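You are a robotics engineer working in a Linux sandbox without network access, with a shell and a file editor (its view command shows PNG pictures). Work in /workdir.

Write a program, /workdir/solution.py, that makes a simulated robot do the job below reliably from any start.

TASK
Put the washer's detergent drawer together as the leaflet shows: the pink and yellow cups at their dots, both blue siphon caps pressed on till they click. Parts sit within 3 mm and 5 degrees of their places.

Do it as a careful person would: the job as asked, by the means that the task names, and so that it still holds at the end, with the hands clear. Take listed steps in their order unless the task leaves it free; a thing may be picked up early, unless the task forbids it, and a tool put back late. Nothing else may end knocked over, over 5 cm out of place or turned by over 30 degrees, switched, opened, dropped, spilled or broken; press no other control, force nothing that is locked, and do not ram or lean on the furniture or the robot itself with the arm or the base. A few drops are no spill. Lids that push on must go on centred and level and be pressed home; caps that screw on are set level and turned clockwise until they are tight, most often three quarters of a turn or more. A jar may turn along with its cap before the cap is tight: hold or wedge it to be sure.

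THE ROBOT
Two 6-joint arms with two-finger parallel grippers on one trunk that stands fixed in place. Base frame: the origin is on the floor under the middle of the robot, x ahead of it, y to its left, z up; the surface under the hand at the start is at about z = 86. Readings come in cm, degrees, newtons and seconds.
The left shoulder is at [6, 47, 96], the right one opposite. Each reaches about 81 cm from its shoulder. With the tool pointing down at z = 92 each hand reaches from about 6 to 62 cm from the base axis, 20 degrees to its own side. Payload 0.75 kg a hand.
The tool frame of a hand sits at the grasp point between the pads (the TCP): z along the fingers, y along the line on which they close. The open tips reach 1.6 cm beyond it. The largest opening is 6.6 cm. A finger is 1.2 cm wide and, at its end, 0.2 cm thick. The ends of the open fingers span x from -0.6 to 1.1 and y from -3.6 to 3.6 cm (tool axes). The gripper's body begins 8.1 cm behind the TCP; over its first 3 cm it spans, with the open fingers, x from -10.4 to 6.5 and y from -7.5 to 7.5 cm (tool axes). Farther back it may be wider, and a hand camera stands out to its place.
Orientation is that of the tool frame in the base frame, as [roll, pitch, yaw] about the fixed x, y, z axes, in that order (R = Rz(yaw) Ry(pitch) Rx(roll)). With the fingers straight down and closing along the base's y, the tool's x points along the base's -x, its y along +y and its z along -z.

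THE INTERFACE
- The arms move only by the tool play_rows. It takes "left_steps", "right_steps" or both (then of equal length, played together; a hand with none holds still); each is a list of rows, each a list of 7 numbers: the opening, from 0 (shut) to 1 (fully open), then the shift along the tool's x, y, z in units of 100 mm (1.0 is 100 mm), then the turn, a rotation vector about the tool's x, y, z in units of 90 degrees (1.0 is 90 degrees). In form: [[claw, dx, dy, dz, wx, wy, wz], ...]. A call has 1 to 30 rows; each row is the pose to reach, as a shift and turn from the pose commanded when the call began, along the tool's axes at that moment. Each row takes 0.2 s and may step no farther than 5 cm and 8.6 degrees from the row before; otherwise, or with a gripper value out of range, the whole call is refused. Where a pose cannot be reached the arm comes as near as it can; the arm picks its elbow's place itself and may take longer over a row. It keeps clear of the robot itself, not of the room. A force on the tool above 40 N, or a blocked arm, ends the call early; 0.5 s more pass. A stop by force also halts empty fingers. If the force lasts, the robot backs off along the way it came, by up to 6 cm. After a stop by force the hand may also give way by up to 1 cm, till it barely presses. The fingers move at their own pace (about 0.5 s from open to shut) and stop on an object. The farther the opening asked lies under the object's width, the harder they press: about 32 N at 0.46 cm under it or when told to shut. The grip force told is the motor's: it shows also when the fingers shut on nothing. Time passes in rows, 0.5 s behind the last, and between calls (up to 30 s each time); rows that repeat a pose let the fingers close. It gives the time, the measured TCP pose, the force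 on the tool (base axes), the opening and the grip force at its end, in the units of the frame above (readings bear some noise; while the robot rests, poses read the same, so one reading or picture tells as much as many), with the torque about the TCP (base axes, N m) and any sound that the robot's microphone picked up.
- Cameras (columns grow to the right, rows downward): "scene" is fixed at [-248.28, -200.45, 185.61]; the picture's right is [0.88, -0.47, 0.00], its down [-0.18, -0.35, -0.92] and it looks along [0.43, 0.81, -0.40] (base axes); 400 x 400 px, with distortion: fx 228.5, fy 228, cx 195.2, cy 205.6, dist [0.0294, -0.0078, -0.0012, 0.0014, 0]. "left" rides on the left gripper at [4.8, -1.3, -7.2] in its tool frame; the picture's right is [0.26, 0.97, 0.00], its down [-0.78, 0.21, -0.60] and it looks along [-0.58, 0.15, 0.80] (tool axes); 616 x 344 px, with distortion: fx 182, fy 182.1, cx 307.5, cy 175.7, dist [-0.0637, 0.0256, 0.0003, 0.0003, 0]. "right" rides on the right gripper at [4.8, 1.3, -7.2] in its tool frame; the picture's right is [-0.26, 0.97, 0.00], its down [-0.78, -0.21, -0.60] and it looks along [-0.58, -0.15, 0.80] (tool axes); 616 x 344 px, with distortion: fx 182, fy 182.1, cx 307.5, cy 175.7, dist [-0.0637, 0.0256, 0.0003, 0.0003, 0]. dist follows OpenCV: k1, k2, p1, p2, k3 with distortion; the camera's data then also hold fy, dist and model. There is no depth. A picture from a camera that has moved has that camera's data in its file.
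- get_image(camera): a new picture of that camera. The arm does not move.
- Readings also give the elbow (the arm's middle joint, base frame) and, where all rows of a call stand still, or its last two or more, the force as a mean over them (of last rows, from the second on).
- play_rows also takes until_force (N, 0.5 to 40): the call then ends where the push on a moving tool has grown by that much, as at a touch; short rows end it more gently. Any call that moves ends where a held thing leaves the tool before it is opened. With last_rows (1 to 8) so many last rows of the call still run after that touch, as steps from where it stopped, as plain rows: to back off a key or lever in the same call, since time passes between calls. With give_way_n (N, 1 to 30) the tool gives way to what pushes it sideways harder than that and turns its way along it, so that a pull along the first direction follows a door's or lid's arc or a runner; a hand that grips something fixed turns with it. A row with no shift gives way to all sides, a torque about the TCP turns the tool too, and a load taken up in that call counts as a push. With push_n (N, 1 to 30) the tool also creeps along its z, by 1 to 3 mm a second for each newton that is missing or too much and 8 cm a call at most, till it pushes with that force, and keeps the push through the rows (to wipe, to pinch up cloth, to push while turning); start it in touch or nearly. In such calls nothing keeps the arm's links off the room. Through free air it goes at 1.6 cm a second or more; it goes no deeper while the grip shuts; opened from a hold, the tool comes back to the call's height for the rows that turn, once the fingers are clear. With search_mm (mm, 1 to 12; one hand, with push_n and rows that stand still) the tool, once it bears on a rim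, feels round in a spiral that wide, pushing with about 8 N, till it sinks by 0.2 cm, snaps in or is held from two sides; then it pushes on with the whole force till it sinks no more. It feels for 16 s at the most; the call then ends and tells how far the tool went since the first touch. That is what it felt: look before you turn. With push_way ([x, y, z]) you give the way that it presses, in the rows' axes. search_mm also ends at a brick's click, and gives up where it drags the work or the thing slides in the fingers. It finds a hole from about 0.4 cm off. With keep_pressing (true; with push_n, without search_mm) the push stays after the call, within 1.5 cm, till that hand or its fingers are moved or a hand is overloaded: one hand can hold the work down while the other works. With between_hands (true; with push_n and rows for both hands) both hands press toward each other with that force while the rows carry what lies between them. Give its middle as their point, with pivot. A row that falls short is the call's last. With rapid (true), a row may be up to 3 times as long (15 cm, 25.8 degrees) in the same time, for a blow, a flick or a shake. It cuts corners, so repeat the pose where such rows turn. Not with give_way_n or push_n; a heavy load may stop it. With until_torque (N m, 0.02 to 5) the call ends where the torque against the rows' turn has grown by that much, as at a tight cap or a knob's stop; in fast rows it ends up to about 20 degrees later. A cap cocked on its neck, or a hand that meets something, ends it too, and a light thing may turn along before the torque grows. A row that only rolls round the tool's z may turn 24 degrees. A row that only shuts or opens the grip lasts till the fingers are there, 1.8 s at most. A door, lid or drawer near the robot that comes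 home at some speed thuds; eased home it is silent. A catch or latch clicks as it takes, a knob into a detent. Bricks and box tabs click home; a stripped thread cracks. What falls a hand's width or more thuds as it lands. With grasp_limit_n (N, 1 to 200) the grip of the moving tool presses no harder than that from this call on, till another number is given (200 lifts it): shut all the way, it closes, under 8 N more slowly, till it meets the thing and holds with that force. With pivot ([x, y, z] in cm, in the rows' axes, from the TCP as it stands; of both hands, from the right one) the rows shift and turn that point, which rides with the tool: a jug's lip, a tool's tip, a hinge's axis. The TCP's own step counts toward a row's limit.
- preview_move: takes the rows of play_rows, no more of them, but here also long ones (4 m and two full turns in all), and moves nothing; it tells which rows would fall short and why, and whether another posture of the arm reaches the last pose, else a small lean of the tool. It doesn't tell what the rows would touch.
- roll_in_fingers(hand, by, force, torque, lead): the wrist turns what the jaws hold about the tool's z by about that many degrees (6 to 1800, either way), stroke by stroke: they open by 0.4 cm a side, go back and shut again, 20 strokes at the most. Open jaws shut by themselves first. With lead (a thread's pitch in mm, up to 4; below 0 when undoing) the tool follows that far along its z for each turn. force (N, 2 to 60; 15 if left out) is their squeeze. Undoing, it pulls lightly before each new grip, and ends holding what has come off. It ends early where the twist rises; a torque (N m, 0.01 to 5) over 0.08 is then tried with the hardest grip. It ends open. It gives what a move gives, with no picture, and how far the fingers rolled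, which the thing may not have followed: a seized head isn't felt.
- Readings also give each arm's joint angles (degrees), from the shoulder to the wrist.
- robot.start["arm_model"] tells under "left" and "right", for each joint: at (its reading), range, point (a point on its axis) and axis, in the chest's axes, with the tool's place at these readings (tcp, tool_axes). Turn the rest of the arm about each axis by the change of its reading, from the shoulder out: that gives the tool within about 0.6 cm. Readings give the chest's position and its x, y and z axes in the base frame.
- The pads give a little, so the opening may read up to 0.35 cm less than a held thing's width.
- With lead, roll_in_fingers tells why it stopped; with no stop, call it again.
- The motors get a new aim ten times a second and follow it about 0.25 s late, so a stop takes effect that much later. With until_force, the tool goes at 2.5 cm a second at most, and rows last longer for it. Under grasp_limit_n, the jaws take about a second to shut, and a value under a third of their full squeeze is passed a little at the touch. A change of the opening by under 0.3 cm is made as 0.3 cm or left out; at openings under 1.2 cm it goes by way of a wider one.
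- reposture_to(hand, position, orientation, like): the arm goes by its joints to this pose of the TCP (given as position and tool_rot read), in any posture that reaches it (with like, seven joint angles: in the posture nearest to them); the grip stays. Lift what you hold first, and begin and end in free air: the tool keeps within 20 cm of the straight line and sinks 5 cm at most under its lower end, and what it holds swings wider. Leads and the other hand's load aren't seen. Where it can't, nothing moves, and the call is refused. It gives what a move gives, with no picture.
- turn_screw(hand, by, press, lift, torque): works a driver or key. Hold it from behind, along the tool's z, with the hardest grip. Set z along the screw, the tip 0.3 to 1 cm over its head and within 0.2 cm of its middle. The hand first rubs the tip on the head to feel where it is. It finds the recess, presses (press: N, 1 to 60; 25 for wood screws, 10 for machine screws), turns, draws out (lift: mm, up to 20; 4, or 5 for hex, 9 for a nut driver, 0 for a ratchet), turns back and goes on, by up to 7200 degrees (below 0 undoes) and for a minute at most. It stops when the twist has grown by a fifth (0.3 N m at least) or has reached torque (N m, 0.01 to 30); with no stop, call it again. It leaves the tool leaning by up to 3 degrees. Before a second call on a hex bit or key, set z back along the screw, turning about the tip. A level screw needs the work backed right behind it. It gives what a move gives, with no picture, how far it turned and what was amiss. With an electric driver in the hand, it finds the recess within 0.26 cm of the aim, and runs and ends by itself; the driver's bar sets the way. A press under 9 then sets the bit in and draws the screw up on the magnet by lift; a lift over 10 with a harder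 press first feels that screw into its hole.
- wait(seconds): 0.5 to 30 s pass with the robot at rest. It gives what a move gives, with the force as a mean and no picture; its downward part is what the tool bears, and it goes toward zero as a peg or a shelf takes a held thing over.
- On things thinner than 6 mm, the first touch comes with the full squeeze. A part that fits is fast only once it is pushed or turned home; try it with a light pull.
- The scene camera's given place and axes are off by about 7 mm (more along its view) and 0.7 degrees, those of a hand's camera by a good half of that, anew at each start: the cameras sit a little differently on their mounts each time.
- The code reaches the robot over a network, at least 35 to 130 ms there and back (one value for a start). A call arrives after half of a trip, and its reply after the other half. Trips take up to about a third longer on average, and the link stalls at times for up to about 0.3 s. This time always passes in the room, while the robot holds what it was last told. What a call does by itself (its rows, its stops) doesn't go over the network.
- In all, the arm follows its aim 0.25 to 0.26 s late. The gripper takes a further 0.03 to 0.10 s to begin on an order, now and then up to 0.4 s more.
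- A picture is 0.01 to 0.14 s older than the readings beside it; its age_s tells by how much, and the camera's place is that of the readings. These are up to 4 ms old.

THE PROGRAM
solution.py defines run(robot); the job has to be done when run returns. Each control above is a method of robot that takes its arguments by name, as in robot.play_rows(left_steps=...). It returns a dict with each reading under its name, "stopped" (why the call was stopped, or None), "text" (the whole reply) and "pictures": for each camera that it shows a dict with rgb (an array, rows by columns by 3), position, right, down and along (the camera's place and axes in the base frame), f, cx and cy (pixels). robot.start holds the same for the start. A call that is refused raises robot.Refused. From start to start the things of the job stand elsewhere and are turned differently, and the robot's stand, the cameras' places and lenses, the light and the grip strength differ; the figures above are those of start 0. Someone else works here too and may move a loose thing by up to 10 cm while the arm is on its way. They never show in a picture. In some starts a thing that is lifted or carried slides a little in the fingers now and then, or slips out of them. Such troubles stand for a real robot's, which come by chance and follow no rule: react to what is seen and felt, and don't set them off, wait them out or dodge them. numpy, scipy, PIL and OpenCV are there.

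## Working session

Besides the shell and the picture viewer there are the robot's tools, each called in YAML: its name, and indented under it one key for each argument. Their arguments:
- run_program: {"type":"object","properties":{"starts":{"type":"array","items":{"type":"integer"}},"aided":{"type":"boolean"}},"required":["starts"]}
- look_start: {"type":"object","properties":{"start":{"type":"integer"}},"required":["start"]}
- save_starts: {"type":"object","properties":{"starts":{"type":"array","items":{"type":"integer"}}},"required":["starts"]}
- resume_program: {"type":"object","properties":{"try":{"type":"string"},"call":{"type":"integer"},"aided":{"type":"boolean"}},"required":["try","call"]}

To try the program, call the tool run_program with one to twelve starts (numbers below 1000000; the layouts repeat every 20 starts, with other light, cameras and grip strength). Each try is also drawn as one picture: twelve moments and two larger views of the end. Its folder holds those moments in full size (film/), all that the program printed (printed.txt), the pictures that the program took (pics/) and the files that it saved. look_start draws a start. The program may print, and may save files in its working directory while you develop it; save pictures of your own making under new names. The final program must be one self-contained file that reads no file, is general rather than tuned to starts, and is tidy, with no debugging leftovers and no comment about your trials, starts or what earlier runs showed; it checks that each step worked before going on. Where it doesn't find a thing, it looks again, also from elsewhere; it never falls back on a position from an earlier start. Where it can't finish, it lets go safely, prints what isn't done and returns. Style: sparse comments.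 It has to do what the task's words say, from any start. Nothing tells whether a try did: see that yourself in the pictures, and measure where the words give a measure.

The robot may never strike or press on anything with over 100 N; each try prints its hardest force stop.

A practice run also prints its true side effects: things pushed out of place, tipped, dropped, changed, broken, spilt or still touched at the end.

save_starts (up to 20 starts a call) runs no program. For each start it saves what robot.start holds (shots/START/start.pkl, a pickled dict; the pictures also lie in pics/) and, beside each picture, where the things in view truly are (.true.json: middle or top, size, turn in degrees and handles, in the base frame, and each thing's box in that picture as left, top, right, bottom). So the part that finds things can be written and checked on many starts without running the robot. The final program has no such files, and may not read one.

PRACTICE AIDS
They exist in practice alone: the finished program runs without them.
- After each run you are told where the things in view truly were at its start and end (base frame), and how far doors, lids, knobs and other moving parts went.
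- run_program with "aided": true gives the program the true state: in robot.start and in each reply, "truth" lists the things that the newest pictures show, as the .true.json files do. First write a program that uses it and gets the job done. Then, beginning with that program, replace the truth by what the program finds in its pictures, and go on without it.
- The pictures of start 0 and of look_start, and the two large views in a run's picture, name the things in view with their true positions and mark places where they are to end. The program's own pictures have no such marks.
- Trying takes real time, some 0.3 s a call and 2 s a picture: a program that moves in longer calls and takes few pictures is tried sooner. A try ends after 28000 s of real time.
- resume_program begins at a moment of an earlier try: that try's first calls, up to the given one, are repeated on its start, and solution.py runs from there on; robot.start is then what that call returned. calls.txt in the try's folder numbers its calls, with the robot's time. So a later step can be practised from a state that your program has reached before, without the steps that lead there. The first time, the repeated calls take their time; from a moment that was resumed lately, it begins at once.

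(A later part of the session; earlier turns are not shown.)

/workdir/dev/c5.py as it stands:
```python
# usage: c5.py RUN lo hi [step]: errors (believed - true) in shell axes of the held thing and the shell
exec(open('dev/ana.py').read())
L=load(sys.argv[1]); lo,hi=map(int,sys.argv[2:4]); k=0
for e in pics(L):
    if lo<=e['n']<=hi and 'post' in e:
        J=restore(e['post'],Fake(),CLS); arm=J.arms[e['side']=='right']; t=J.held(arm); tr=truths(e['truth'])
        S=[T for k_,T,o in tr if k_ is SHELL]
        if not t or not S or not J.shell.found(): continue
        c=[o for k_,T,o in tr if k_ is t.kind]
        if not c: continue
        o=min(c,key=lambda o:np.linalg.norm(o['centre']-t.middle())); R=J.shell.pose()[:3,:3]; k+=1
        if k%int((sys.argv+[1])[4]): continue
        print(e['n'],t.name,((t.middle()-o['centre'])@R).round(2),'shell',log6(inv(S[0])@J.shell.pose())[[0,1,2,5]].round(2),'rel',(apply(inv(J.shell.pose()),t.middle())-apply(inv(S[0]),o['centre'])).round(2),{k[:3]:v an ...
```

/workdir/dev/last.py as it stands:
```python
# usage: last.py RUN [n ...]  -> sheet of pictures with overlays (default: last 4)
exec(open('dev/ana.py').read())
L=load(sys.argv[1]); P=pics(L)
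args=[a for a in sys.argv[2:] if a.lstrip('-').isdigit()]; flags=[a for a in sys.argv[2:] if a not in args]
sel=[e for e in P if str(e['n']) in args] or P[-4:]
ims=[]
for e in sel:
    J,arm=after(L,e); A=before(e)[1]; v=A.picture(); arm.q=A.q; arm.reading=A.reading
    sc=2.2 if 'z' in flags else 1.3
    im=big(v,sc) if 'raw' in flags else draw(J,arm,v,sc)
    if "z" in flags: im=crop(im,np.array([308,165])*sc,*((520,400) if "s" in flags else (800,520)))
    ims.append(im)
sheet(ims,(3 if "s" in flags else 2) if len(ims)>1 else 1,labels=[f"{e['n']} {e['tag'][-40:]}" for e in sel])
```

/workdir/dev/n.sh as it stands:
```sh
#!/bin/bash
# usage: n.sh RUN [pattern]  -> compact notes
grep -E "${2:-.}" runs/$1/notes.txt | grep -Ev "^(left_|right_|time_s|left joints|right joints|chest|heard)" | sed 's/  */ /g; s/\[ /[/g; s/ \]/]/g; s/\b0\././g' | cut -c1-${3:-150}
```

View /workdir/dev/v.png

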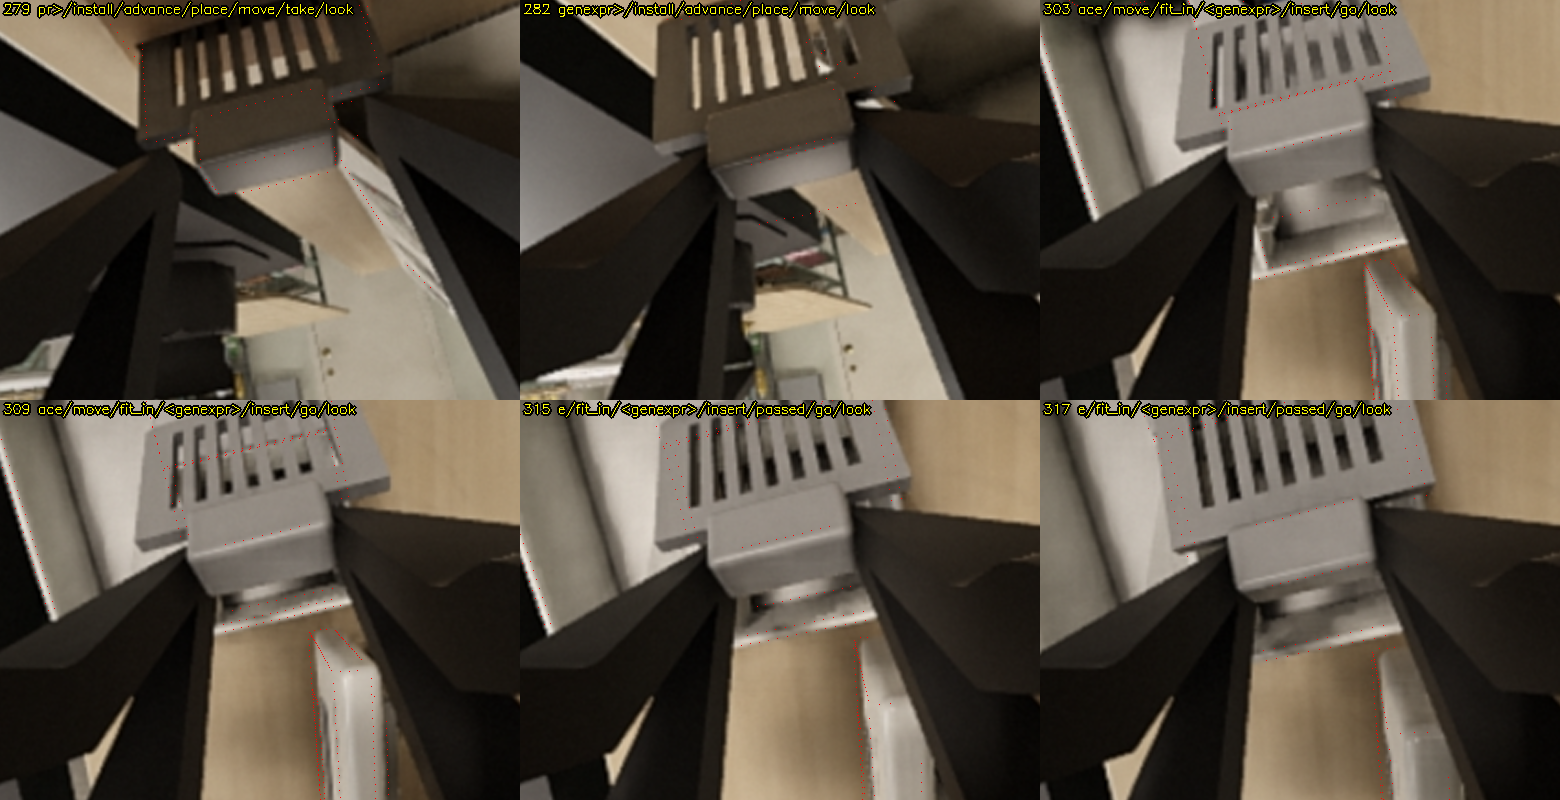

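```bash
cd /workdir; export OMP_NUM_THREADS=1; cat src/k_world.py src/j_find.py
```

```text
class World:
    """What is known of the arms and the things, kept up to date from pictures."""
    WORK, SHEET = (18, 68, -28, 48), (25, 65, -62, -24)

    def __init__(self, robot):
        self.belief = Belief()
        self.arms = tuple(Arm(robot, side, self.belief) for side in ('left', 'right'))
        self.things = {name: Thing(name, kind, self.belief) for name, kind in KINDS.items()}
        self.shell, self.dots = self.things['shell'], None

    def known(self, *but):
        return [t for t in self.things.values() if t.found() and t not in but]

    def screens(self, arm, thing, *but, near=False):
        to_camera = inv(arm.camera())
        others = [(to_camera @ t.pose(), t.kind) for t in self.known(thing, *but)]
        if near:
            def cone(T, kind):
                middle = apply(T, kind.middle)
                return middle, np.degrees(np.arcsin(min(1, (kind.radius + 1) / np.linalg.norm(middle))))
            axis, half = cone(to_camera @ thing.pose(), thing.kind)
            others = [other for other in others if angle(axis, cone(*other)[0]) < half + cone(*other)[1]]
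        return [(T, kind.shape.boxes) for T, kind in others]

    @staticmethod
    def relation(arm, thing):
        return lambda: inv(arm.camera()) @ thing.pose(), np.r_[arm.slots(), arm.mount, thing.slots()]

    def track(self, arm, view, thing, jolt=None, swung=False):
        """Update a thing from a view. Gives the agreement, or None if too little of it shows. It may have moved by jolt."""
        relation, screens = self.relation(arm, thing), self.screens(arm, thing, near=True)
        T, cov = self.belief.expect(*relation)
        if Sighting(view, thing.kind.shape, T, screens).count < max(15, 0.15 * len(thing.kind.shape.outline(inv(T)[:3, 3])[0])):
            return None
        score, _, found = rate(view, thing.kind, T, cov, screens)
        for sigmas in () if jolt is None else (jolt, 2.5 * jolt):
            other, _, moved = rate(view, thing.kind, T, cov + thing.scatter(*sigmas), screens)
            if other > max(score + 0.07, 1.35 * score * bool(thing.carrier), FAIR if sigmas is jolt else GOOD):
                thing.doubt(*sigmas)
                score, found = other, moved
            if score > GOOD:
                break
        if swung and thing.carrier is arm and score < GOOD:
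            turned = [thing.pose() @ inv(thing.local()) @ shift(PAD) @ pose(rot(Y, a)) @ shift(-PAD) @ thing.local() for a in (-45, -30, -15, 15, 30, 45)]
            other, _, moved = max((rate(view, thing.kind, inv(arm.camera()) @ S, cov + thing.scatter(*jolt), screens) for S in turned), key=first)
            if other > max(score + 0.1, GOOD):
                thing.put(arm.eye() @ moved[0], arm, *jolt)
                arm.grasp = thing.kind.grasp_like(inv(thing.local()), arm.grasp.width)
                score, found = other, moved
                note('TURNED', thing.name)
        elif jolt is not None and thing.carrier is not arm and score < SURE - 0.05:
            A = self.belief.slope(*relation)[1][:, arm.offsets]
            other, _, moved = rate(view, thing.kind, T, cov + A @ A.T + thing.scatter(*jolt), screens)
            if other > max(score + 0.12, SURE):
                self.belief.fade(arm.offsets, 1, np.eye(6))
                thing.doubt(*jolt)
                score, found = other, moved
                note('RECAL', thing.name)
        if thing.kind.twins and not thing.carrier and not thing.sided:
            A = block_diag(*[thing.kind.twins[0][:3, :3]] * 2)
            other, _, moved = rate(view, thing.kind, T @ thing.kind.twins[0], A.T @ cov @ A + spread(0.3, 0.3, 0, 0, 0, 3), screens)
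            thing.lead = min(0.4, thing.lead + (score - other) * (max(score, other) > GOOD))
            if thing.lead < -0.05 and other > max(score, GOOD):
                thing.rest(arm.camera() @ moved[0], 1, 4)
                score, found, thing.lead = other, moved, 0
                note('TWIN', thing.name)
        if score > (GOOD if jolt is None else FAIR):
            self.belief.absorb(*relation, *found[:3])
        return score

    def search(self, arm, view, thing, area, beat):
        """Look for a thing anywhere in an area of the bench, and move it there if it scores over beat."""
        riders = [t for t in self.things.values() if t.carrier is thing]
        kind, camera, screens = thing.kind, arm.camera(), self.screens(arm, thing, *riders)
        thing.sided = thing is self.shell and bool(self.dots)
        if thing.sided:
            kind = kind.laden([(t.kind, t.local()) for t in riders])
        poses, gate, block = [], self.things['gate'], self.things['block']
        slots = [shift([x, 0, 0.5]) for x in (-2.3, 2.3)]
        if kind is BLOCK:
            poses = [gate.pose() @ inv(slot) for slot in slots if gate.found() and not gate.carrier]
        elif kind is STRAINER:
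            poses = [block.pose() @ slot for slot in slots if block.found()]
            poses = [T for T in poses if not gate.found() or np.linalg.norm((T - gate.pose())[:3, 3]) > 2]
        if kind not in (BLOCK, STRAINER) or thing.last is not None:
            poses += candidates(view, camera, kind, area, screens)
        poses += [T for T in (thing.last, thing.pose() if thing.found() else None) if T is not None]
        if thing.sided:
            poses = [T if T[:3, 0] @ poses[-1][:3, 0] > 0 else T @ thing.kind.twins[0] for T in poses]
        if kind is GATE:
            screens = self.screens(arm, thing, block) + [(inv(camera), np.array([[0, 99, -99, 99, 0, BENCH + 1.7]]))]
        doubt = np.sqrt(np.trace(self.belief.expect(arm.camera, np.r_[arm.slots(), arm.mount])[1][3:5, 3:5]))
        score, T = detect(view, camera, np.clip(doubt, 0.5, 3), kind, poses, screens)
        if score <= max(beat, 0.55 * (kind is CAP)):
            return 0
        thing.rest(T, 2, 10, score > SURE)
        relation = self.relation(arm, thing)
        found = fit(view, kind.shape, inv(camera) @ T, spread(0.1, 0.1, 0.1, 0.5, 0.5, 0.5), screens)
        if found:
            self.belief.absorb(*relation, *found[:3])
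        thing.score, thing.lead = score, 0.05
        return score

    def scan(self, arm, wanted=None):
        """One picture: follow what is known, and search for what is unknown or in doubt."""
        view = arm.picture()
        for thing in sorted(self.known(), key=lambda t: -t.score):
            score = self.track(arm, view, thing)
            if score is not None and score < FAIR:
                thing.score, thing.lead = min(thing.score - 0.05, SURE - 0.05), thing.lead / 2
        for thing in wanted or self.things.values():
            if thing.carrier is None and thing.score < SURE:
                self.search(arm, view, thing, self.SHEET if thing.kind is LEAFLET else self.WORK, max(GOOD, thing.score + 0.02 + max(0, thing.lead) / 2))
        return view


FAIR, GOOD, SURE = 0.3, 0.38, 0.5


def agreement(kind, found, screens):
    """How well a fit explains the picture, from 0 to 1: edges met in the worst direction, times the colour's fill."""
    T, _, _, share, seen = found
    view = seen.view
    power = seen.weight[:, None] * seen.J[:, :3] ** 2
    slack = 0.03 * power.sum()
    worst = ((seen.met @ power + slack * share) / (power.sum(0) + slack)).min()
    C = apply(T, kind.core)
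    uv = view.project(C)[None]
    shown = view.open_at(uv)[0]
    for S, boxes in screens:
        shown[shown] &= ~hidden(apply(inv(S), C[shown]), inv(S)[:3, 3], boxes)
    fill = view.pick(view.tone[kind.shape.colour], uv)[0][shown].mean() if shown.any() else 0.5
    floor = 0.65 if kind is STRAINER else 0.4  # the strainer's slots show what is behind it
    return (share + worst) / 2 * (floor + (1 - floor) * ramp(fill, 0.1, 0.7))


def edge_maps(view, tone):
    """Edge strength in eight directions, where the given colour is near."""
    scale = 1 / (8 * (view.smooth.mean(2, keepdims=True) + 25))
    gx, gy = [cv2.Sobel(view.smooth, cv2.CV_32F, *order) * scale for order in ((1, 0), (0, 1))]
    near, maps = 0.15 + 0.85 * cv2.dilate(tone, np.ones((3, 3))), []
    gx, gy = [2 * g - g.mean(2, keepdims=True) * 1.42 for g in (gx, gy)]
    whole = (gx ** 2 + gy ** 2).sum(2)
    for a in np.arange(8) * np.pi / 8:
        power = ((np.cos(a) * gx + np.sin(a) * gy) ** 2).sum(2)
        maps.append((power / (whole + 1e-9)) ** 5 * power / (power + 0.03 ** 2) * near)
    return np.array(maps, np.float32)


def candidates(view, camera, kind, area, screens, count=8):
    """Poses on the bench, within area, where the picture could show the kind, best first."""
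    to_camera, unexplained = inv(camera), view.free.copy()
    for S, boxes in screens:
        for box in boxes.reshape(-1, 3, 2):
            corners = apply(S, np.stack(np.meshgrid(*box), -1).reshape(-1, 3))
            if corners[:, 2].min() > 1:
                cv2.fillConvexPoly(unexplained, cv2.convexHull(view.project(corners).round().astype(np.int32)), 0)
    tone = view.tone[kind.shape.colour] * unexplained
    maps, step, found = edge_maps(view, tone), np.clip(kind.radius / 7, 0.35, 1.8), []
    wide = lru_cache(None)(lambda r: np.array([cv2.GaussianBlur(cv2.dilate(m, np.ones((2 * r + 1,) * 2)), (0, 0), 0.6 * r) for m in maps]))
    cells = np.mgrid[area[0]:area[1]:step, area[2]:area[3]:step, 0:1].reshape(3, -1).T
    for rest in kind.rests:
        C = apply(to_camera, cells + apply(rest, kind.middle))
        uv = view.project(C).round().astype(int)
        inside = (C[:, 2] > 3) & (uv >= 0).all(1) & (uv < view.size).all(1)
        spots = cells[inside][cv2.dilate(tone, np.ones((5, 5)))[uv[inside, 1], uv[inside, 0]] > 0.5]
        upright = tipped(rest) < 1
        period = 360 / len(kind.turns) if upright else 360
        tiles = np.floor(spots[:, :2] / max(8, kind.radius * 1.3)) @ [1000, 1]
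        for tile in np.unique(tiles):
            group = spots[tiles == tile]
            middle = group.mean(0)
            distance = np.linalg.norm(camera[:3, 3] - middle - BENCH * Z)
            field = wide(int(np.clip(0.5 * step * view.focal[0] / distance + 0.5, 1, 6)))
            for yaw in np.arange(0, period, min(20, np.degrees(step / kind.radius))):
                T = shift(middle) @ spin(yaw) @ rest
                P, along, _, sort, _ = kind.shape.outline(apply(inv(T), camera[:3, 3]))
                take = np.flatnonzero(sort != CREASE)
                take = take[np.linspace(0, len(take) - 1, 70).astype(int)]
                C = apply(to_camera @ T, P[take])
                tangent = view.project(apply(to_camera @ T, P[take] + 0.05 * along[take])) - view.project(C)
                way = np.round(np.arctan2(tangent[:, 0], -tangent[:, 1]) * 8 / np.pi).astype(int) % 8
                u, v = np.moveaxis(view.project(C + ((group - middle) @ camera[:3, :3])[:, None]).round().astype(int), 2, 0)
                shown = (u >= 0) & (u < view.size[0]) & (v >= 0) & (v < view.size[1])
                u, v = u * shown, v * shown
                weight = shown * unexplained[v, u] * np.linalg.norm(tangent, axis=1)
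                score = (field[way, v, u] * weight).sum(1) / (0.75 * weight.sum(1) + 0.25 * np.linalg.norm(tangent, axis=1).sum())
                found += [(score[k], shift(group[k] - middle) @ T) for k in np.argsort(-score)[:2]]
    chosen = []
    for _, T in sorted(found, key=lambda item: -item[0]):
        if len(chosen) < count and all(apart(kind, T, other) > 2.5 * step for other in chosen):
            chosen.append(T)
    return chosen


def apart(kind, A, B):
    """How far two poses of a kind differ at its corners, at most."""
    corners = kind.skin[[0, -1]]
    return min(np.linalg.norm(apply(A @ turn, corners) - apply(B, corners), axis=1).max() for turn in kind.turns)


def rate(view, kind, T, cov, screens):
    """Fit a kind near T: (agreement, share of its outline in view, the fit)."""
    found = fit(view, kind.shape, T, cov, screens)
    if not found:
        return 0, 0, None
    return agreement(kind, found, screens), found[4].count / len(kind.shape.outline(inv(found[0])[:3, 3])[0]), found


def detect(view, camera, doubt, kind, poses, screens):
    """Of poses on the bench, and the look-alikes of the best, the one that fits best: (score, pose)."""
    step = np.clip(kind.radius / 7, 0.5, 1.5)

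    def tried(T):
        R = block_diag(T[:3, :3], T[:3, :3])
        cov = R.T @ spread(step, step, 0.2 + 0.15 * doubt, doubt, doubt, np.degrees(step / kind.radius)) @ R
        score, shown, found = rate(view, kind, inv(camera) @ T, cov, screens)
        return (score * min(1, 0.45 + shown), camera @ found[0]) if found else (0, T)

    best = max(map(tried, poses), key=lambda item: item[0], default=(0, None))
    if best[0] > 0.2:
        best = max([best, *[tried(best[1] @ twin) for twin in kind.twins]], key=lambda item: item[0])
    return best
```

```bash
cd /workdir; export OMP_NUM_THREADS=1; dev/n.sh 020_start47 "look|GO|SITS|TURNED|PLAN|width|TROUBLE" 150 | awk -F'[][]' '$2>=255 && $2<=297' | grep -v REPLY | head -40; python dev/c5.py 020_start47 255 355 2 | cut -c1-160; grep -c TURNED runs/0{19,20}*/notes.txt | grep -v ':0'; grep -A1 -h TURNED runs/0{19,20}*/notes.txt | grep look | cut -c1-160
```

```text
[255] look ['take', 'expect'] gate .69 [.06 .04 -.02 .13 -.33 .]
[257] look ['take', 'expect'] gate .69 [-.23 -.08 .08 -.2 .16 .15]
[259] look ['move', 'take'] gate .69 [-.21 -.09 .08 -.15 .11 .03]
[261] look ['move', 'take'] gate .66 [-.23 -.05 .09 -.11 .11 .1]
[263] look ['move', 'take'] gate .68 [-.15 .03 -.08 .04 -.11 .04]
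[264] width 2.72 2.80 15.90
[266] look ['place', 'move'] gate .73 [.05 .01 .06 .18 -1.57 .38]
[268] look ['fit_in', 'expect'] shell None [-.29 -.22 . -.15 .32 .23]
[269] look ['move', 'fit_in'] shell None [-. -. .02 -.01 .01 .01] gate .67 [-.06 -.01 -.01 -.07 .56 -.17]
[271] look ['insert', 'go'] shell None [-.23 -.14 .03 -.09 .11 -.01] gate .72 [.01 . .01 .04 -.1 .02]
[271] GO gate [5.7 -1. 1.] miss [.16 .18 -.01] [.06 -.39 -.4] F 1.30
[273] look ['insert', 'go'] shell None [-.21 -.05 .01 -.03 .09 .01] gate .69 [. . . .03 -.07 -.06]
[273] GO gate [5.7 -1. 1.] miss [-.11 .01 .1] [-.07 .24 .09] F 1.60
[275] look ['passed', 'go'] shell None [-.24 -.08 .02 -.09 .08 .04] gate .69 [. .01 . .11 -.05 .1]
[275] GO gate [4.87 -1. 1.] miss [.28 .11 -.12] [.33 -.12 .19] F 1.40
[277] look ['passed', 'go'] shell .54 [-.18 .16 .1 .01 -.01 -.35] gate .65 [-.01 -.01 -.01 -.09 .2 .05]
[277] GO gate [3.97 .9 .] miss [.54 -.21 -.14] [-.22 -.14 .76] F -1.40
[279] look ['passed', 'go'] shell .52 [-.22 -.02 .03 -.18 .03 -.43] gate .50 [.01 .01 -.01 .05 -.16 -.08]
[279] GO gate [2 0 0] miss [.54 -.08 .03] [-.04 -.56 .75] F .40
[281] look ['passed', 'go'] shell .62 [-.19 -.02 -.03 .01 .02 -.41] gate .49 [-.1 .01 -.01 .09 .87 -.06]
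[281] GO gate [0 0 0] miss [.29 -.1 .32] [-.37 .92 .66] F 2.50
[284] look ['sits', 'expect'] shell .60 [-.19 -.09 .03 -.06 .17 .02]
[285] look ['advance', 'sits'] gate .01 [. . -.01 .01 -. .]
[285] SITS gate .01 [. . -. . . .] .01
[287] look ['sits', 'expect'] shell .60 [-.72 -.21 -.07 .01 .64 .39]
[288] look ['advance', 'sits'] gate .01 [-.03 -.04 .13 -.14 .11 -.04]
[288] SITS gate .01 [. . -. . . .] .01
[292] look ['sits', 'expect'] shell .63 [-.13 .12 .07 .02 .27 .06]
[293] look ['advance', 'sits'] gate .20 [. -. .1 -.05 -.06 -.01]
[293] SITS gate .20 [. . -. . . .] .05
[296] look ['sits', 'expect'] shell .58 [-.22 .18 -.23 .25 -.14 -.35]
[297] look ['advance', 'sits'] gate .01 [. . -. . -. .]
[297] SITS gate .01 [. . -. . . .] .01
[297] TROUBLE the gate is not in its seat
268 gate [-0.08 -0.22 -0.03] shell [-0.   -0.3   0.02  0.02] rel [-0.09  0.07 -0.06] {'she': None}
271 gate [-0.1  -0.2  -0.03] shell [-0.   -0.3   0.02  0.02] rel [-0.11  0.09 -0.05] {'she': None, 'gat': 0.72}
275 gate [-0.17 -0.18 -0.07] shell [-0.   -0.3   0.02  0.02] rel [-0.18  0.11 -0.09] {'she': None, 'gat': 0.69}
279 gate [-0.23 -0.31 -0.17] shell [ 0.14 -0.23  0.02 -0.68] rel [-0.34 -0.09 -0.19] {'she': 0.52, 'gat': 0.5}
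334 strainer [-0.12 -0.1   0.07] shell [-0.12 -0.31  0.03 -0.69] rel [-0.19 -0.05 -0.01] {'str': 0.32}
337 strainer [-0.12 -0.4   0.11] shell [-0.12 -0.31  0.03 -0.72] rel [-0.06  0.04  0.09] {'she': 0.49, 'str': 0.31}
341 strainer [-2.7  -0.55  1.23] shell [-0.11 -0.3   0.03 -0.74] rel [-2.64 -0.11  1.21] {'she': 0.45, 'str': 0.5}
346 strainer [-2.71 -0.27 -0.82] shell [-0.12 -0.3   0.03 -0.61] rel [-2.65  0.17 -0.83] {'she': 0.5, 'str': 0.55}
350 strainer [-2.81 -0.35 -0.36] shell [-0.08 -0.33  0.03 -0.72] rel [-2.78  0.14 -0.37] {'she': 0.46, 'str': 0.51}
354 strainer [-2.69 -0.39 -2.94] shell [-0.12 -0.3   0.03 -0.42] rel [-2.6   0.01 -2.94] {'she': 0.55, 'str': 0.62}
runs/019_start35/notes.txt:1
runs/020_start41/notes.txt:2
runs/020_start43/notes.txt:1
runs/020_start47/notes.txt:1
[349] look ['move', 'fit_in'] shell None [ 0.    0.    0.    0.   -0.01  0.  ] panel 0.48 [-0.19  0.08  0.02 -0.81  1.78  0.94]
[293] look ['place', 'move'] strainer 0.51 [-3.42  0.01  1.08 -0.37 33.43 -1.01]
[297] look ['move', 'fit_in'] shell 0.45 [ 0.   -0.02 -0.04 -0.14  0.03 -0.04] strainer 0.54 [  3.33   0.08   1.28   0.7  -31.97   1.04]
[282] look ['place', 'move'] strainer 0.52 [-4.87 -0.02  2.8   0.13 54.86  0.44]
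[341] look ['insert', 'go'] shell 0.45 [-0.18 -0.04  0.01 -0.02  0.09  0.02] strainer 0.50 [-4.8   0.01  2.22  0.08 50.25 -0.09]
```

```bash
cd /workdir; export OMP_NUM_THREADS=1; python dev/last.py 020_start47 271 275 277 281 339 341; cat src/d_view.py | sed -n 60,171p
```

```text
    def pick(image, uv):
        uv = uv.astype(np.float32)
        return cv2.remap(image, uv[..., 0], uv[..., 1], cv2.INTER_LINEAR, borderMode=cv2.BORDER_CONSTANT)

    def open_at(self, uv):
        return (self.pick(self.free, uv) > 0.99) & (np.abs(uv - self.size / 2) < self.size / 2 - 4).all(-1)

    def edges_across(self, uv, normal, sort, colour, reach):
        """Strength of the edges along each normal, every half pixel, and their exact offsets."""
        s = np.arange(-reach - 1, reach + 1.1, 0.5)
        line = uv[:, None] + s[:, None] * normal[:, None]
        aside = normal[:, None, ::-1] * [1.2, -1.2]
        values = sum(self.pick(self.smooth, line + k * aside) for k in (-1, 0, 1)) / 3
        step = (values[:, 2:] - values[:, :-2]) / (values[:, 1:-1].mean(2, keepdims=True) + 25)
        light = step.mean(2)
        hue = np.linalg.norm(step - light[..., None], axis=2)
        darker = (sort == RIM) & (colour in ('pale', 'pink', 'yellow', 'green'))
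        light = np.where(darker[:, None] & (light > 0), 0.4 * light, light)
        light = np.where((colour == 'dark') & (light < 0), 0, light)
        size = np.hypot(np.where(sort[:, None] == DOT, 0, light), 2 * hue * (colour != 'dark'))
        a, b, c = size[:, :-2], size[:, 1:-1], size[:, 2:]
        line = line[:, 2:-2]
        inner = self.pick(self.tone[colour], line - 1.5 * normal[:, None])
        outer = self.pick(self.tone[colour], line + 1.5 * normal[:, None])
        match = np.where(sort[:, None] == OUTLINE, inner * (1 - 0.35 * outer), inner)
        if colour == 'blue':  # the glossy cap takes on the colour round it, but stays the bluer of the two
            bluer = self.pick(self.warm, line + 2 * normal[:, None]) - self.pick(self.warm, line - 2 * normal[:, None])
            match = np.where(sort[:, None] == OUTLINE, ramp(bluer, 0.03, 0.2), inner)
        floor = 0.45 if colour in ('pale', 'brown') else 0.1
        strength = (b >= a) * (b > c) * b * b / (b * b + 0.03 ** 2) * (floor + (1 - floor) * match) * self.open_at(line)
        return strength, s[2:-2] + 0.25 * (a - c) / np.minimum(a - 2 * b + c, -1e-6) * (strength > 0)


class Sighting:
    """The edges of a shape in a view, round an assumed pose."""

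    def __init__(self, view, shape, T, screens=()):
        P, along, out, sort, index = shape.outline(inv(T)[:3, 3])
        C = apply(T, P)
        uv = view.project(C)
        tangent = view.project(apply(T, P + 0.02 * along)) - uv
        keep = view.open_at(uv[None])[0] & (C[:, 2] > 2) & (np.linalg.norm(tangent, axis=1) > 0.03)
        for S, boxes in screens:
            keep[keep] &= ~hidden(apply(inv(S), C[keep]), inv(S)[:3, 3], boxes)
        P, C, out, self.uv, self.sort, self.index = P[keep], C[keep], out[keep], uv[keep], sort[keep], index[keep]
        normal = unit(tangent[keep][:, ::-1] * [1, -1])
        self.normal = normal * np.where(((view.project(apply(T, P + 0.02 * out)) - self.uv) * normal).sum(1) < 0, -1, 1)[:, None]
        slope = np.stack([((view.project(C + 0.01 * T[:3, k]) - self.uv) * self.normal).sum(1) / 0.01 for k in range(3)], 1)
        self.J = np.hstack([slope, np.radians(np.cross(P, slope))])
        self.weight = np.minimum(np.linalg.norm(tangent[keep], axis=1) / 0.02 / 8, 1) * np.where(self.sort == CREASE, 0.4, 1)
        self.view, self.colour, self.count = view, shape.colour, len(P)

    def scan(self, reach):
        self.reach = reach
        self.strength, self.offset = self.view.edges_across(self.uv, self.normal, self.sort, self.colour, reach)

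    def search(self, mean, cov):
        """The change of pose that lays most of the outline on edges, by sampling from coarse to fine."""
        share, prior = self.weight / self.weight.sum(), np.linalg.inv(cov)
        bend, rows = self.J.T @ (share[:, None] * self.J), np.arange(self.count)
        trust = min(80, 0.8 * self.weight.sum())
        trials = np.vstack([mean, np.zeros(6), RNG.multivariate_normal(mean, 1.5 * cov, 800)])
        for blur in [b for b in (5, 3.5, 2.4) if b < self.reach / 3] + [1.7, 1.2, 0.9, 0.7]:
            bell = np.exp(-0.5 * (np.arange(-int(5 * blur), int(5 * blur) + 1) / (2 * blur)) ** 2)
            padded = np.pad(self.strength, ((0, 0), (len(bell) // 2,) * 2))
            field = np.max([v * padded[:, k:k + self.strength.shape[1]] for k, v in enumerate(bell)], 0)
            field[:, [0, -1]] = 0
            at = np.clip(2 * (trials @ self.J.T + self.reach) + 0.5, 0, field.shape[1] - 1).astype(int)
            score = trust * field[rows, at] @ share - 0.5 * (((trials - mean) @ prior) * (trials - mean)).sum(1)
            best = trials[np.argsort(-score)[:50]]
            spread = np.linalg.inv(prior + 12 * bend / blur ** 2)
            trials = np.vstack([best, np.repeat(best, 10, 0) + RNG.multivariate_normal(np.zeros(6), (spread + spread.T) / 2, 500)])
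        return best[0]

    def settle(self, mean, cov):
        """Robust least squares on the nearest edges: the change, the picture's information on it, the share of edges met."""
        J = np.c_[self.J, self.sort == OUTLINE]  # last unknown: by how many pixels blur swells the silhouette
        prior, mean, d = block_diag(np.linalg.inv(cov), SWELL ** -2), np.r_[mean, 0], np.zeros(7)
        for width in (1.2, 1.0, 0.8, 0.7, 0.7):
            miss = self.offset - (J @ d)[:, None]
            pull = self.strength * np.exp(-0.5 * (miss / width) ** 2)
            nearest = np.arange(self.count), pull.argmax(1)
            w = self.weight * pull[nearest]
            H = J.T @ (w[:, None] * J)
            g = J.T @ (w * self.offset[nearest])
            d = np.linalg.solve(H + prior, g + prior @ mean)
        self.met = pull[nearest]
        self.swell = d[6]
        share = H[:6, 6] / (H[6, 6] + prior[6, 6])
        return d[:6], H[:6, :6] - np.outer(share, H[6, :6]), g[:6] - share * g[6], w.sum() / self.weight.sum()


def fit(view, shape, T0, cov, screens=()):
    """Fit a shape near T0. Gives the pose, the picture's information and pull there, and how well the edges agree."""
    T, cov = T0, (cov + cov.T) / 2 + 1e-8 * np.eye(6)
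    seen = Sighting(view, shape, T, screens)
    if seen.count < 12:
        return None
    reach = int(np.clip(2.8 * np.sqrt(np.percentile(((seen.J @ cov) * seen.J).sum(1), 85)), 5, 45))
    for stage in ([reach, 8] if reach > 12 else [reach]) + [0, 0]:
        mean = log6(inv(T) @ T0)
        seen.scan(stage or 3)
        if stage:
            d = seen.search(mean, cov)
        else:
            d, H, g, quality = seen.settle(mean, cov)
            found = T, H, g, quality, seen
        T = T @ exp6(d)
        seen = Sighting(view, shape, T, screens)
        if seen.count < 12:
            return None
    return found
```

View /workdir/dev/v.png

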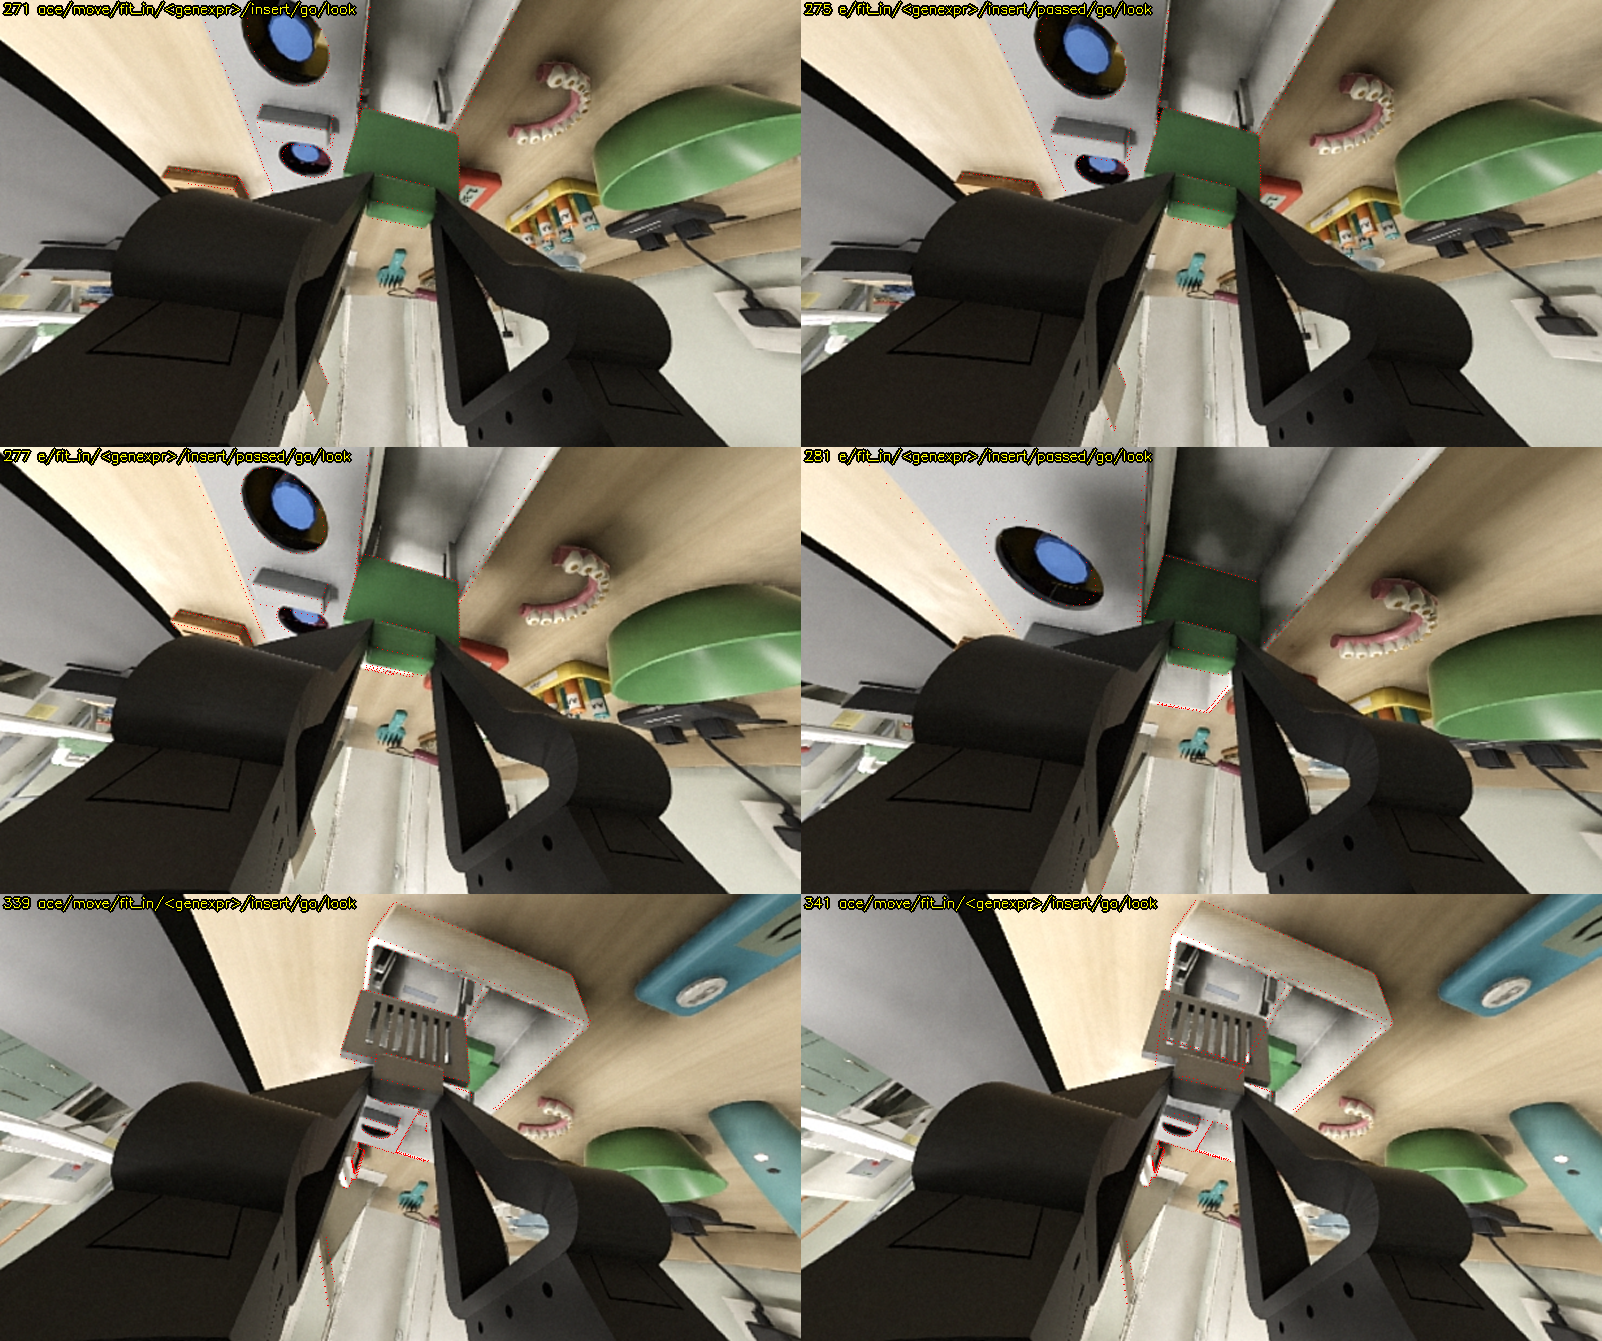

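```bash
cd /workdir; export OMP_NUM_THREADS=1; grep -A1 TURNED runs/*/notes.txt | grep look | sed 's/runs\///; s/\/notes.txt//' | cut -c1-190; sed -n 1,59p src/d_view.py; cat dev/ana.py; cat src/l_crew.py
```

```text
017_start22-[375] look ['passed', 'go'] shell 0.47 [ 0.07  0.01  0.06  0.03 -0.06  0.14] strainer 0.46 [-4.34 -0.02  1.78 -0.08 51.45 -0.38]
017_start22-[379] look ['move', 'fit_in'] shell 0.37 [ 0.06 -0.04 -0.05 -0.18 -0.06  0.02] strainer 0.48 [  4.08   0.     2.23  -0.92 -49.68   0.82]
017_start31-[292] look ['passed', 'go'] shell 0.72 [-0.09  0.   -0.02 -0.03  0.03  0.08] strainer 0.55 [-3.98 -0.01  0.91 -0.35 47.48 -0.29]
019_start35-[349] look ['move', 'fit_in'] shell None [ 0.    0.    0.    0.   -0.01  0.  ] panel 0.48 [-0.19  0.08  0.02 -0.81  1.78  0.94]
020_start41-[293] look ['place', 'move'] strainer 0.51 [-3.42  0.01  1.08 -0.37 33.43 -1.01]
020_start41-[297] look ['move', 'fit_in'] shell 0.45 [ 0.   -0.02 -0.04 -0.14  0.03 -0.04] strainer 0.54 [  3.33   0.08   1.28   0.7  -31.97   1.04]
020_start43-[282] look ['place', 'move'] strainer 0.52 [-4.87 -0.02  2.8   0.13 54.86  0.44]
020_start47-[341] look ['insert', 'go'] shell 0.45 [-0.18 -0.04  0.01 -0.02  0.09  0.02] strainer 0.50 [-4.8   0.01  2.22  0.08 50.25 -0.09]


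WOOD = 0.09, 0.25


def ramp(x, low, high):
    return np.clip((x - low) / (high - low), 0, 1)


class View:
    """One picture of a hand camera."""

    def __init__(self, picture):
        self.rgb = picture['rgb']
        self.size = np.array(self.rgb.shape[1::-1])
        self.focal = np.array([picture['f'], picture['fy']])
        self.centre = np.array([picture['cx'], picture['cy']])
        self.dist = picture['dist']
        self.smooth = cv2.GaussianBlur(self.rgb.astype(np.float32), (0, 0), 0.6)
        self.free = np.ones(self.rgb.shape[:2], np.float32)
        r, g, b = np.log(cv2.GaussianBlur(self.smooth, (0, 0), 0.6) + 4).transpose(2, 0, 1)
        self.red, self.warm = r - g, (r + g) / 2 - b
        self.tone = {'dark': ramp(g - np.percentile(g[:self.size[1] * 2 // 5], 70), -0.35, -0.8)}

    def bench_colour(self, camera):
        """How red and how warm the wood of the bench looks; nothing if little of it shows."""
        C = apply(inv(camera), np.mgrid[34:50, -20:60, BENCH:BENCH + 1].reshape(3, -1).T)
        uv = self.project(C)[None]
        shown = self.open_at(uv)[0] & (C[:, 2] > 3) & (self.pick(self.smooth.max(2), uv)[0] < 235)
        samples = np.array([self.pick(image, uv)[0][shown] for image in (self.red, self.warm)])
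        count = shown.sum()
        return [np.median(samples[:, np.argsort(samples[1])[count // 2:count * 17 // 20]], 1)] if count > 200 and camera[2, 3] > BENCH + 26 else []

    def balance(self, wood):
        """Sort the pixels by colour, with the camera's cast taken from the wood."""
        red, warm = self.red - wood[0] + WOOD[0], self.warm - wood[1] + WOOD[1]
        hues = {'pink': ramp(red - 0.5 * warm, 0.08, 0.2) * ramp(red / 2 - warm, -0.16, -0.06),
                'yellow': ramp(warm - 2 * red, 0.15, 0.35) * ramp(red, -0.12, -0.02),
                'green': ramp(-red, 0.12, 0.25) * ramp(warm, -0.05, 0.08),
                'blue': ramp(-warm, 0.12, 0.3)}
        plain, tint = 1 - np.max(list(hues.values()), 0), warm - WOOD[1] + 0.4 * (red - WOOD[0])
        self.tone.update(hues, pale=plain * ramp(tint, -0.06, -0.15), brown=plain * ramp(tint, 0.04, 0.18))

    def project(self, P):
        x, y = (P[..., k] / np.maximum(P[..., 2], 0.3) for k in (0, 1))
        k1, k2, p1, p2 = self.dist[:4]
        r = np.minimum(x * x + y * y, 6)
        g = 1 + r * (k1 + k2 * r)
        uv = np.stack([x * g + 2 * p1 * x * y + p2 * (r + 2 * x * x), y * g + p1 * (r + 2 * y * y) + 2 * p2 * x * y], -1)
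        return uv * self.focal + self.centre

    def cover(self, hulls):
        """Mask what the given convex point sets, in the camera's frame, hide."""
        for P in hulls:
            P = (P[:, None, None] + (P[None, :, None] - P[:, None, None]) * np.linspace(0, 0.5, 6)[:, None]).reshape(-1, 3)
            cv2.fillConvexPoly(self.free, cv2.convexHull(self.project(P[P[:, 2] > 0.5]).round().astype(np.int32)), 0)
        self.free = cv2.erode(self.free, np.ones((5, 5), np.uint8))

    @staticmethod
exec(open('dev/lay.py').read())
exec(compile(open('dev/harness.py').read(),'harness','exec'))
CLS=globals().get('Job',Crew)
class Fake:
    class Refused(Exception): pass
    def get_image(s,camera): return {'pictures':{camera:s.pic}}
def load(run):
    run=run if os.path.isdir(run) else glob.glob(f'runs/{run}')[0]
    return pickle.load(open(run+'/log.pkl','rb'))
def pics(L): return [e for e in L if e['k']=='pic']
def decode(e):
    p=dict(e['pic']); p['rgb']=cv2.imdecode(np.frombuffer(p['rgb'],np.uint8),1); return p
def before(e):
    "world just before picture e; arm.picture() gives it"
    r=Fake(); r.pic=decode(e); J=restore(e['pre'],r,CLS); return J,J.arms[e['side']=='right']
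def after(L,e):
    "world as the program had it after picture e, put back to the arm's pose of e"
    k=[i for i,x in enumerate(L) if x is e][0]
    nxt=next(x.get('post') or x.get('pre') or x.get('state') for x in L[k:] if (x is not e and x['k'] in('pic','mark')) or x.get('post'))
    r=Fake(); r.pic=decode(e); J=restore(nxt,r,CLS); return J,J.arms[e['side']=='right']
def truths(t):
    t=t['things'] if isinstance(t,dict) else t
    return [(KIND[o['name']][1],true_pose(o),o) for o in t or [] if o['name'] in KIND]
def errs(J,tr):
    out=''
    for n,t in J.things.items():
        n=n[:3]+n[-1]*(t.kind is CAP)
        if t.base is None: out+=f' {n} -'; continue
        c=[T for k,T,*_ in tr if k is t.kind]
        if t.kind is CAP: e=min([np.linalg.norm(t.middle()-apply(T,CAP.middle)) for T in c] or [-1])
        else: e=min([apart(t.kind,t.pose(),T) for T in c] or [-1])
        out+=f' {n} {t.score:.2f}/{e:.1f}'
    return out
def draw(J,arm,v,sc=1.3,r=0,only=None):
    im=big(v,sc)
    for t in J.known():
        if only is None or t.name in only: dots(im,Sighting(v,t.kind.shape,inv(arm.camera())@t.pose(),J.screens(arm,t,near=True)).uv,sc,(0,0,255),r)
    return im
def alltruth(L):
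    d={}
    for e in pics(L):
        for k,T,o in truths(e['truth']): d[(o['name'],tuple(o['centre']))]=(k,T,o)
    return list(d.values())


class Crew(World):
    """Moves the arms about the bench and takes the pictures that find the things."""
    LOOKOUTS = ((1, 0, 8, 26, -12, 31), (1, -5, 22, 22, -30, 32), (1, 10, 15, 35, -8, 27),
                (0, 0, 8, 26, 16, 31), (0, 0, 15, 36, 14, 26), (0, -10, 5, 28, 6, 22))

    def __init__(self, robot):
        super().__init__(robot)
        self.field, self.busy = (20, 60, -20, 40), None

    def scene(self, *but):
        return Scene([(t.kind, t.pose()) for t in self.known(*but) if not isinstance(t.carrier, Arm)], self.field[1])

    def held(self, arm):
        return next((t for t in self.known() if t.carrier is arm), None)

    def load(self, arm):
        thing = self.held(arm)
        return thing and apply(thing.local(), thing.kind.skin)

    def check_grip(self, arm):
        if arm.grasp and arm.empty():
            raise Lost(f'the {self.held(arm).name} slipped out')

    @staticmethod
    def home(arm):
        inward = -25 * np.sign(arm.chain.shoulder[1])
        return arm.chain.ik(aimed(inward, 0, [*(arm.chain.shoulder + 22 * rot(Z, inward)[:, 0])[:2], BENCH + 32]))

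    def travel(self, arm, goal):
        """Take an arm to joint angles, the other one out of the way first."""
        if self.busy not in (None, arm):
            self.park()
        self.busy = arm
        for _ in range(3):
            arrived = arm.follow(route(arm, goal, self.scene(), self.load(arm)), hold=1)
            self.check_grip(arm)
            if arrived:
                return
        raise Trouble('the arm is blocked')

    def park(self):
        if self.busy:
            self.travel(self.busy, self.home(self.busy))
        self.busy = None

    def rise(self):
        """Lift both hands above everything on the bench, with nothing known of it yet."""
        for arm in self.arms:
            T = arm.pose()
            outward = unit((T[:3, 3] - arm.chain.shoulder) * [1, 1, 0])
            leaning = pose(rot(np.cross(outward, Z), 20) @ T[:3, :3], T[:3, 3])
            arm.follow([raised(arm.chain, leaning, BENCH + 31 - T[2, 3])])
        for arm in self.arms:
            arm.follow([self.home(arm)])

    def overview(self, side, yaw, tilt, x, y, height, wanted=None):
        arm = self.arms[side]
        arm.open()
        q = raised(arm.chain, aimed(yaw, tilt, [x, y, BENCH + height]), 0)
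        if q is not None and min(self.scene().room(arm.chain, q, 6.6, self.load(arm))) > 1.5:
            self.travel(arm, q)
            self.view = self.scan(arm, wanted)

    def survey(self):
        self.rise()
        for place in self.LOOKOUTS:
            self.overview(*place)
        P = np.vstack([apply(t.pose(), t.kind.skin) for t in self.known() if t.kind is not LEAFLET])
        self.field = self.front_edge(P[:, 0].min()), P[:, 0].max(), P[:, 1].min(), P[:, 1].max() + 5
        note('FIELD', np.array(self.field), P[:, 0].min())
        if self.things['leaflet'].score < SURE:
            self.overview(1, -15, 25, 20, -35, 35, [self.things['leaflet']])

    def front_edge(self, nearest):
        """Where the bench ends: at a step in brightness a little in front of the nearest thing."""
        G = np.mgrid[nearest - 5:nearest + 2:0.25, -20:40:2, BENCH:BENCH + 1][..., 0].transpose(1, 2, 0)
        uv = self.view.project(apply(inv(self.busy.camera()), G))
        light, shown = np.log(self.view.pick(self.view.smooth.mean(2), uv) + 5), self.view.open_at(uv)
        rise = np.percentile((light[4:] - light[:-4]) * (shown[4:] & shown[:-4]), 65, axis=1)
        return G[np.flatnonzero(rise > 0.7 * rise.max()).max() + 1, 0, 0] if rise.max() > 0.15 else nearest

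    def look(self, arm, *things, swung=True):
        """One picture to update some things; gives how well each agreed. A held one may have swung far in the fingers."""
        self.view = arm.picture()
        return [self.track(arm, self.view, t, np.array(t.jolt()), swung) for t in things]

    def expect(self, arm, *things):
        scores = self.look(arm, *things)
        for thing, score in zip(things, scores):
            if score is not None and score < FAIR:
                thing.forget()
                raise Lost(f'the {thing.name} is not where it was')
        return scores

    def inspect(self, point, distance, way=None):
        """Point a camera at a spot; gives its arm, or None if none gets there."""
        scene = self.scene()
        options = [(cost + (arm is not self.busy) + 4 * bool(arm.grasp), arm, q) for arm in self.arms
                   for cost, q in islice(vantages(arm, point, distance, scene, way, self.load(arm)), 1)]
        if options:
            _, arm, q = min(options, key=first)
            arm.open()
            self.travel(arm, q)
            return arm

    def locate(self, thing):
        """Find a thing: from round its last place, then from all over the bench. Tells whether it did."""
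        wanted = [self.things['block']] * (thing.kind is STRAINER) + [thing]

        def views():
            for distance, way in ((22, None), (18, [0.3, 0.5, -1]), (18, [0.3, -0.5, -1])) * (thing.last is not None):
                arm = self.inspect(apply(thing.last, thing.kind.middle), distance, way)
                yield arm and self.scan(arm, wanted)
            yield from (self.overview(*place, wanted) for place in self.LOOKOUTS[::-1])

        for count, _ in enumerate(views()):
            note('LOCATE', thing.name, count, float(thing.score))
            if thing.score > (SURE if count < 2 else GOOD):
                return True
        return False
```

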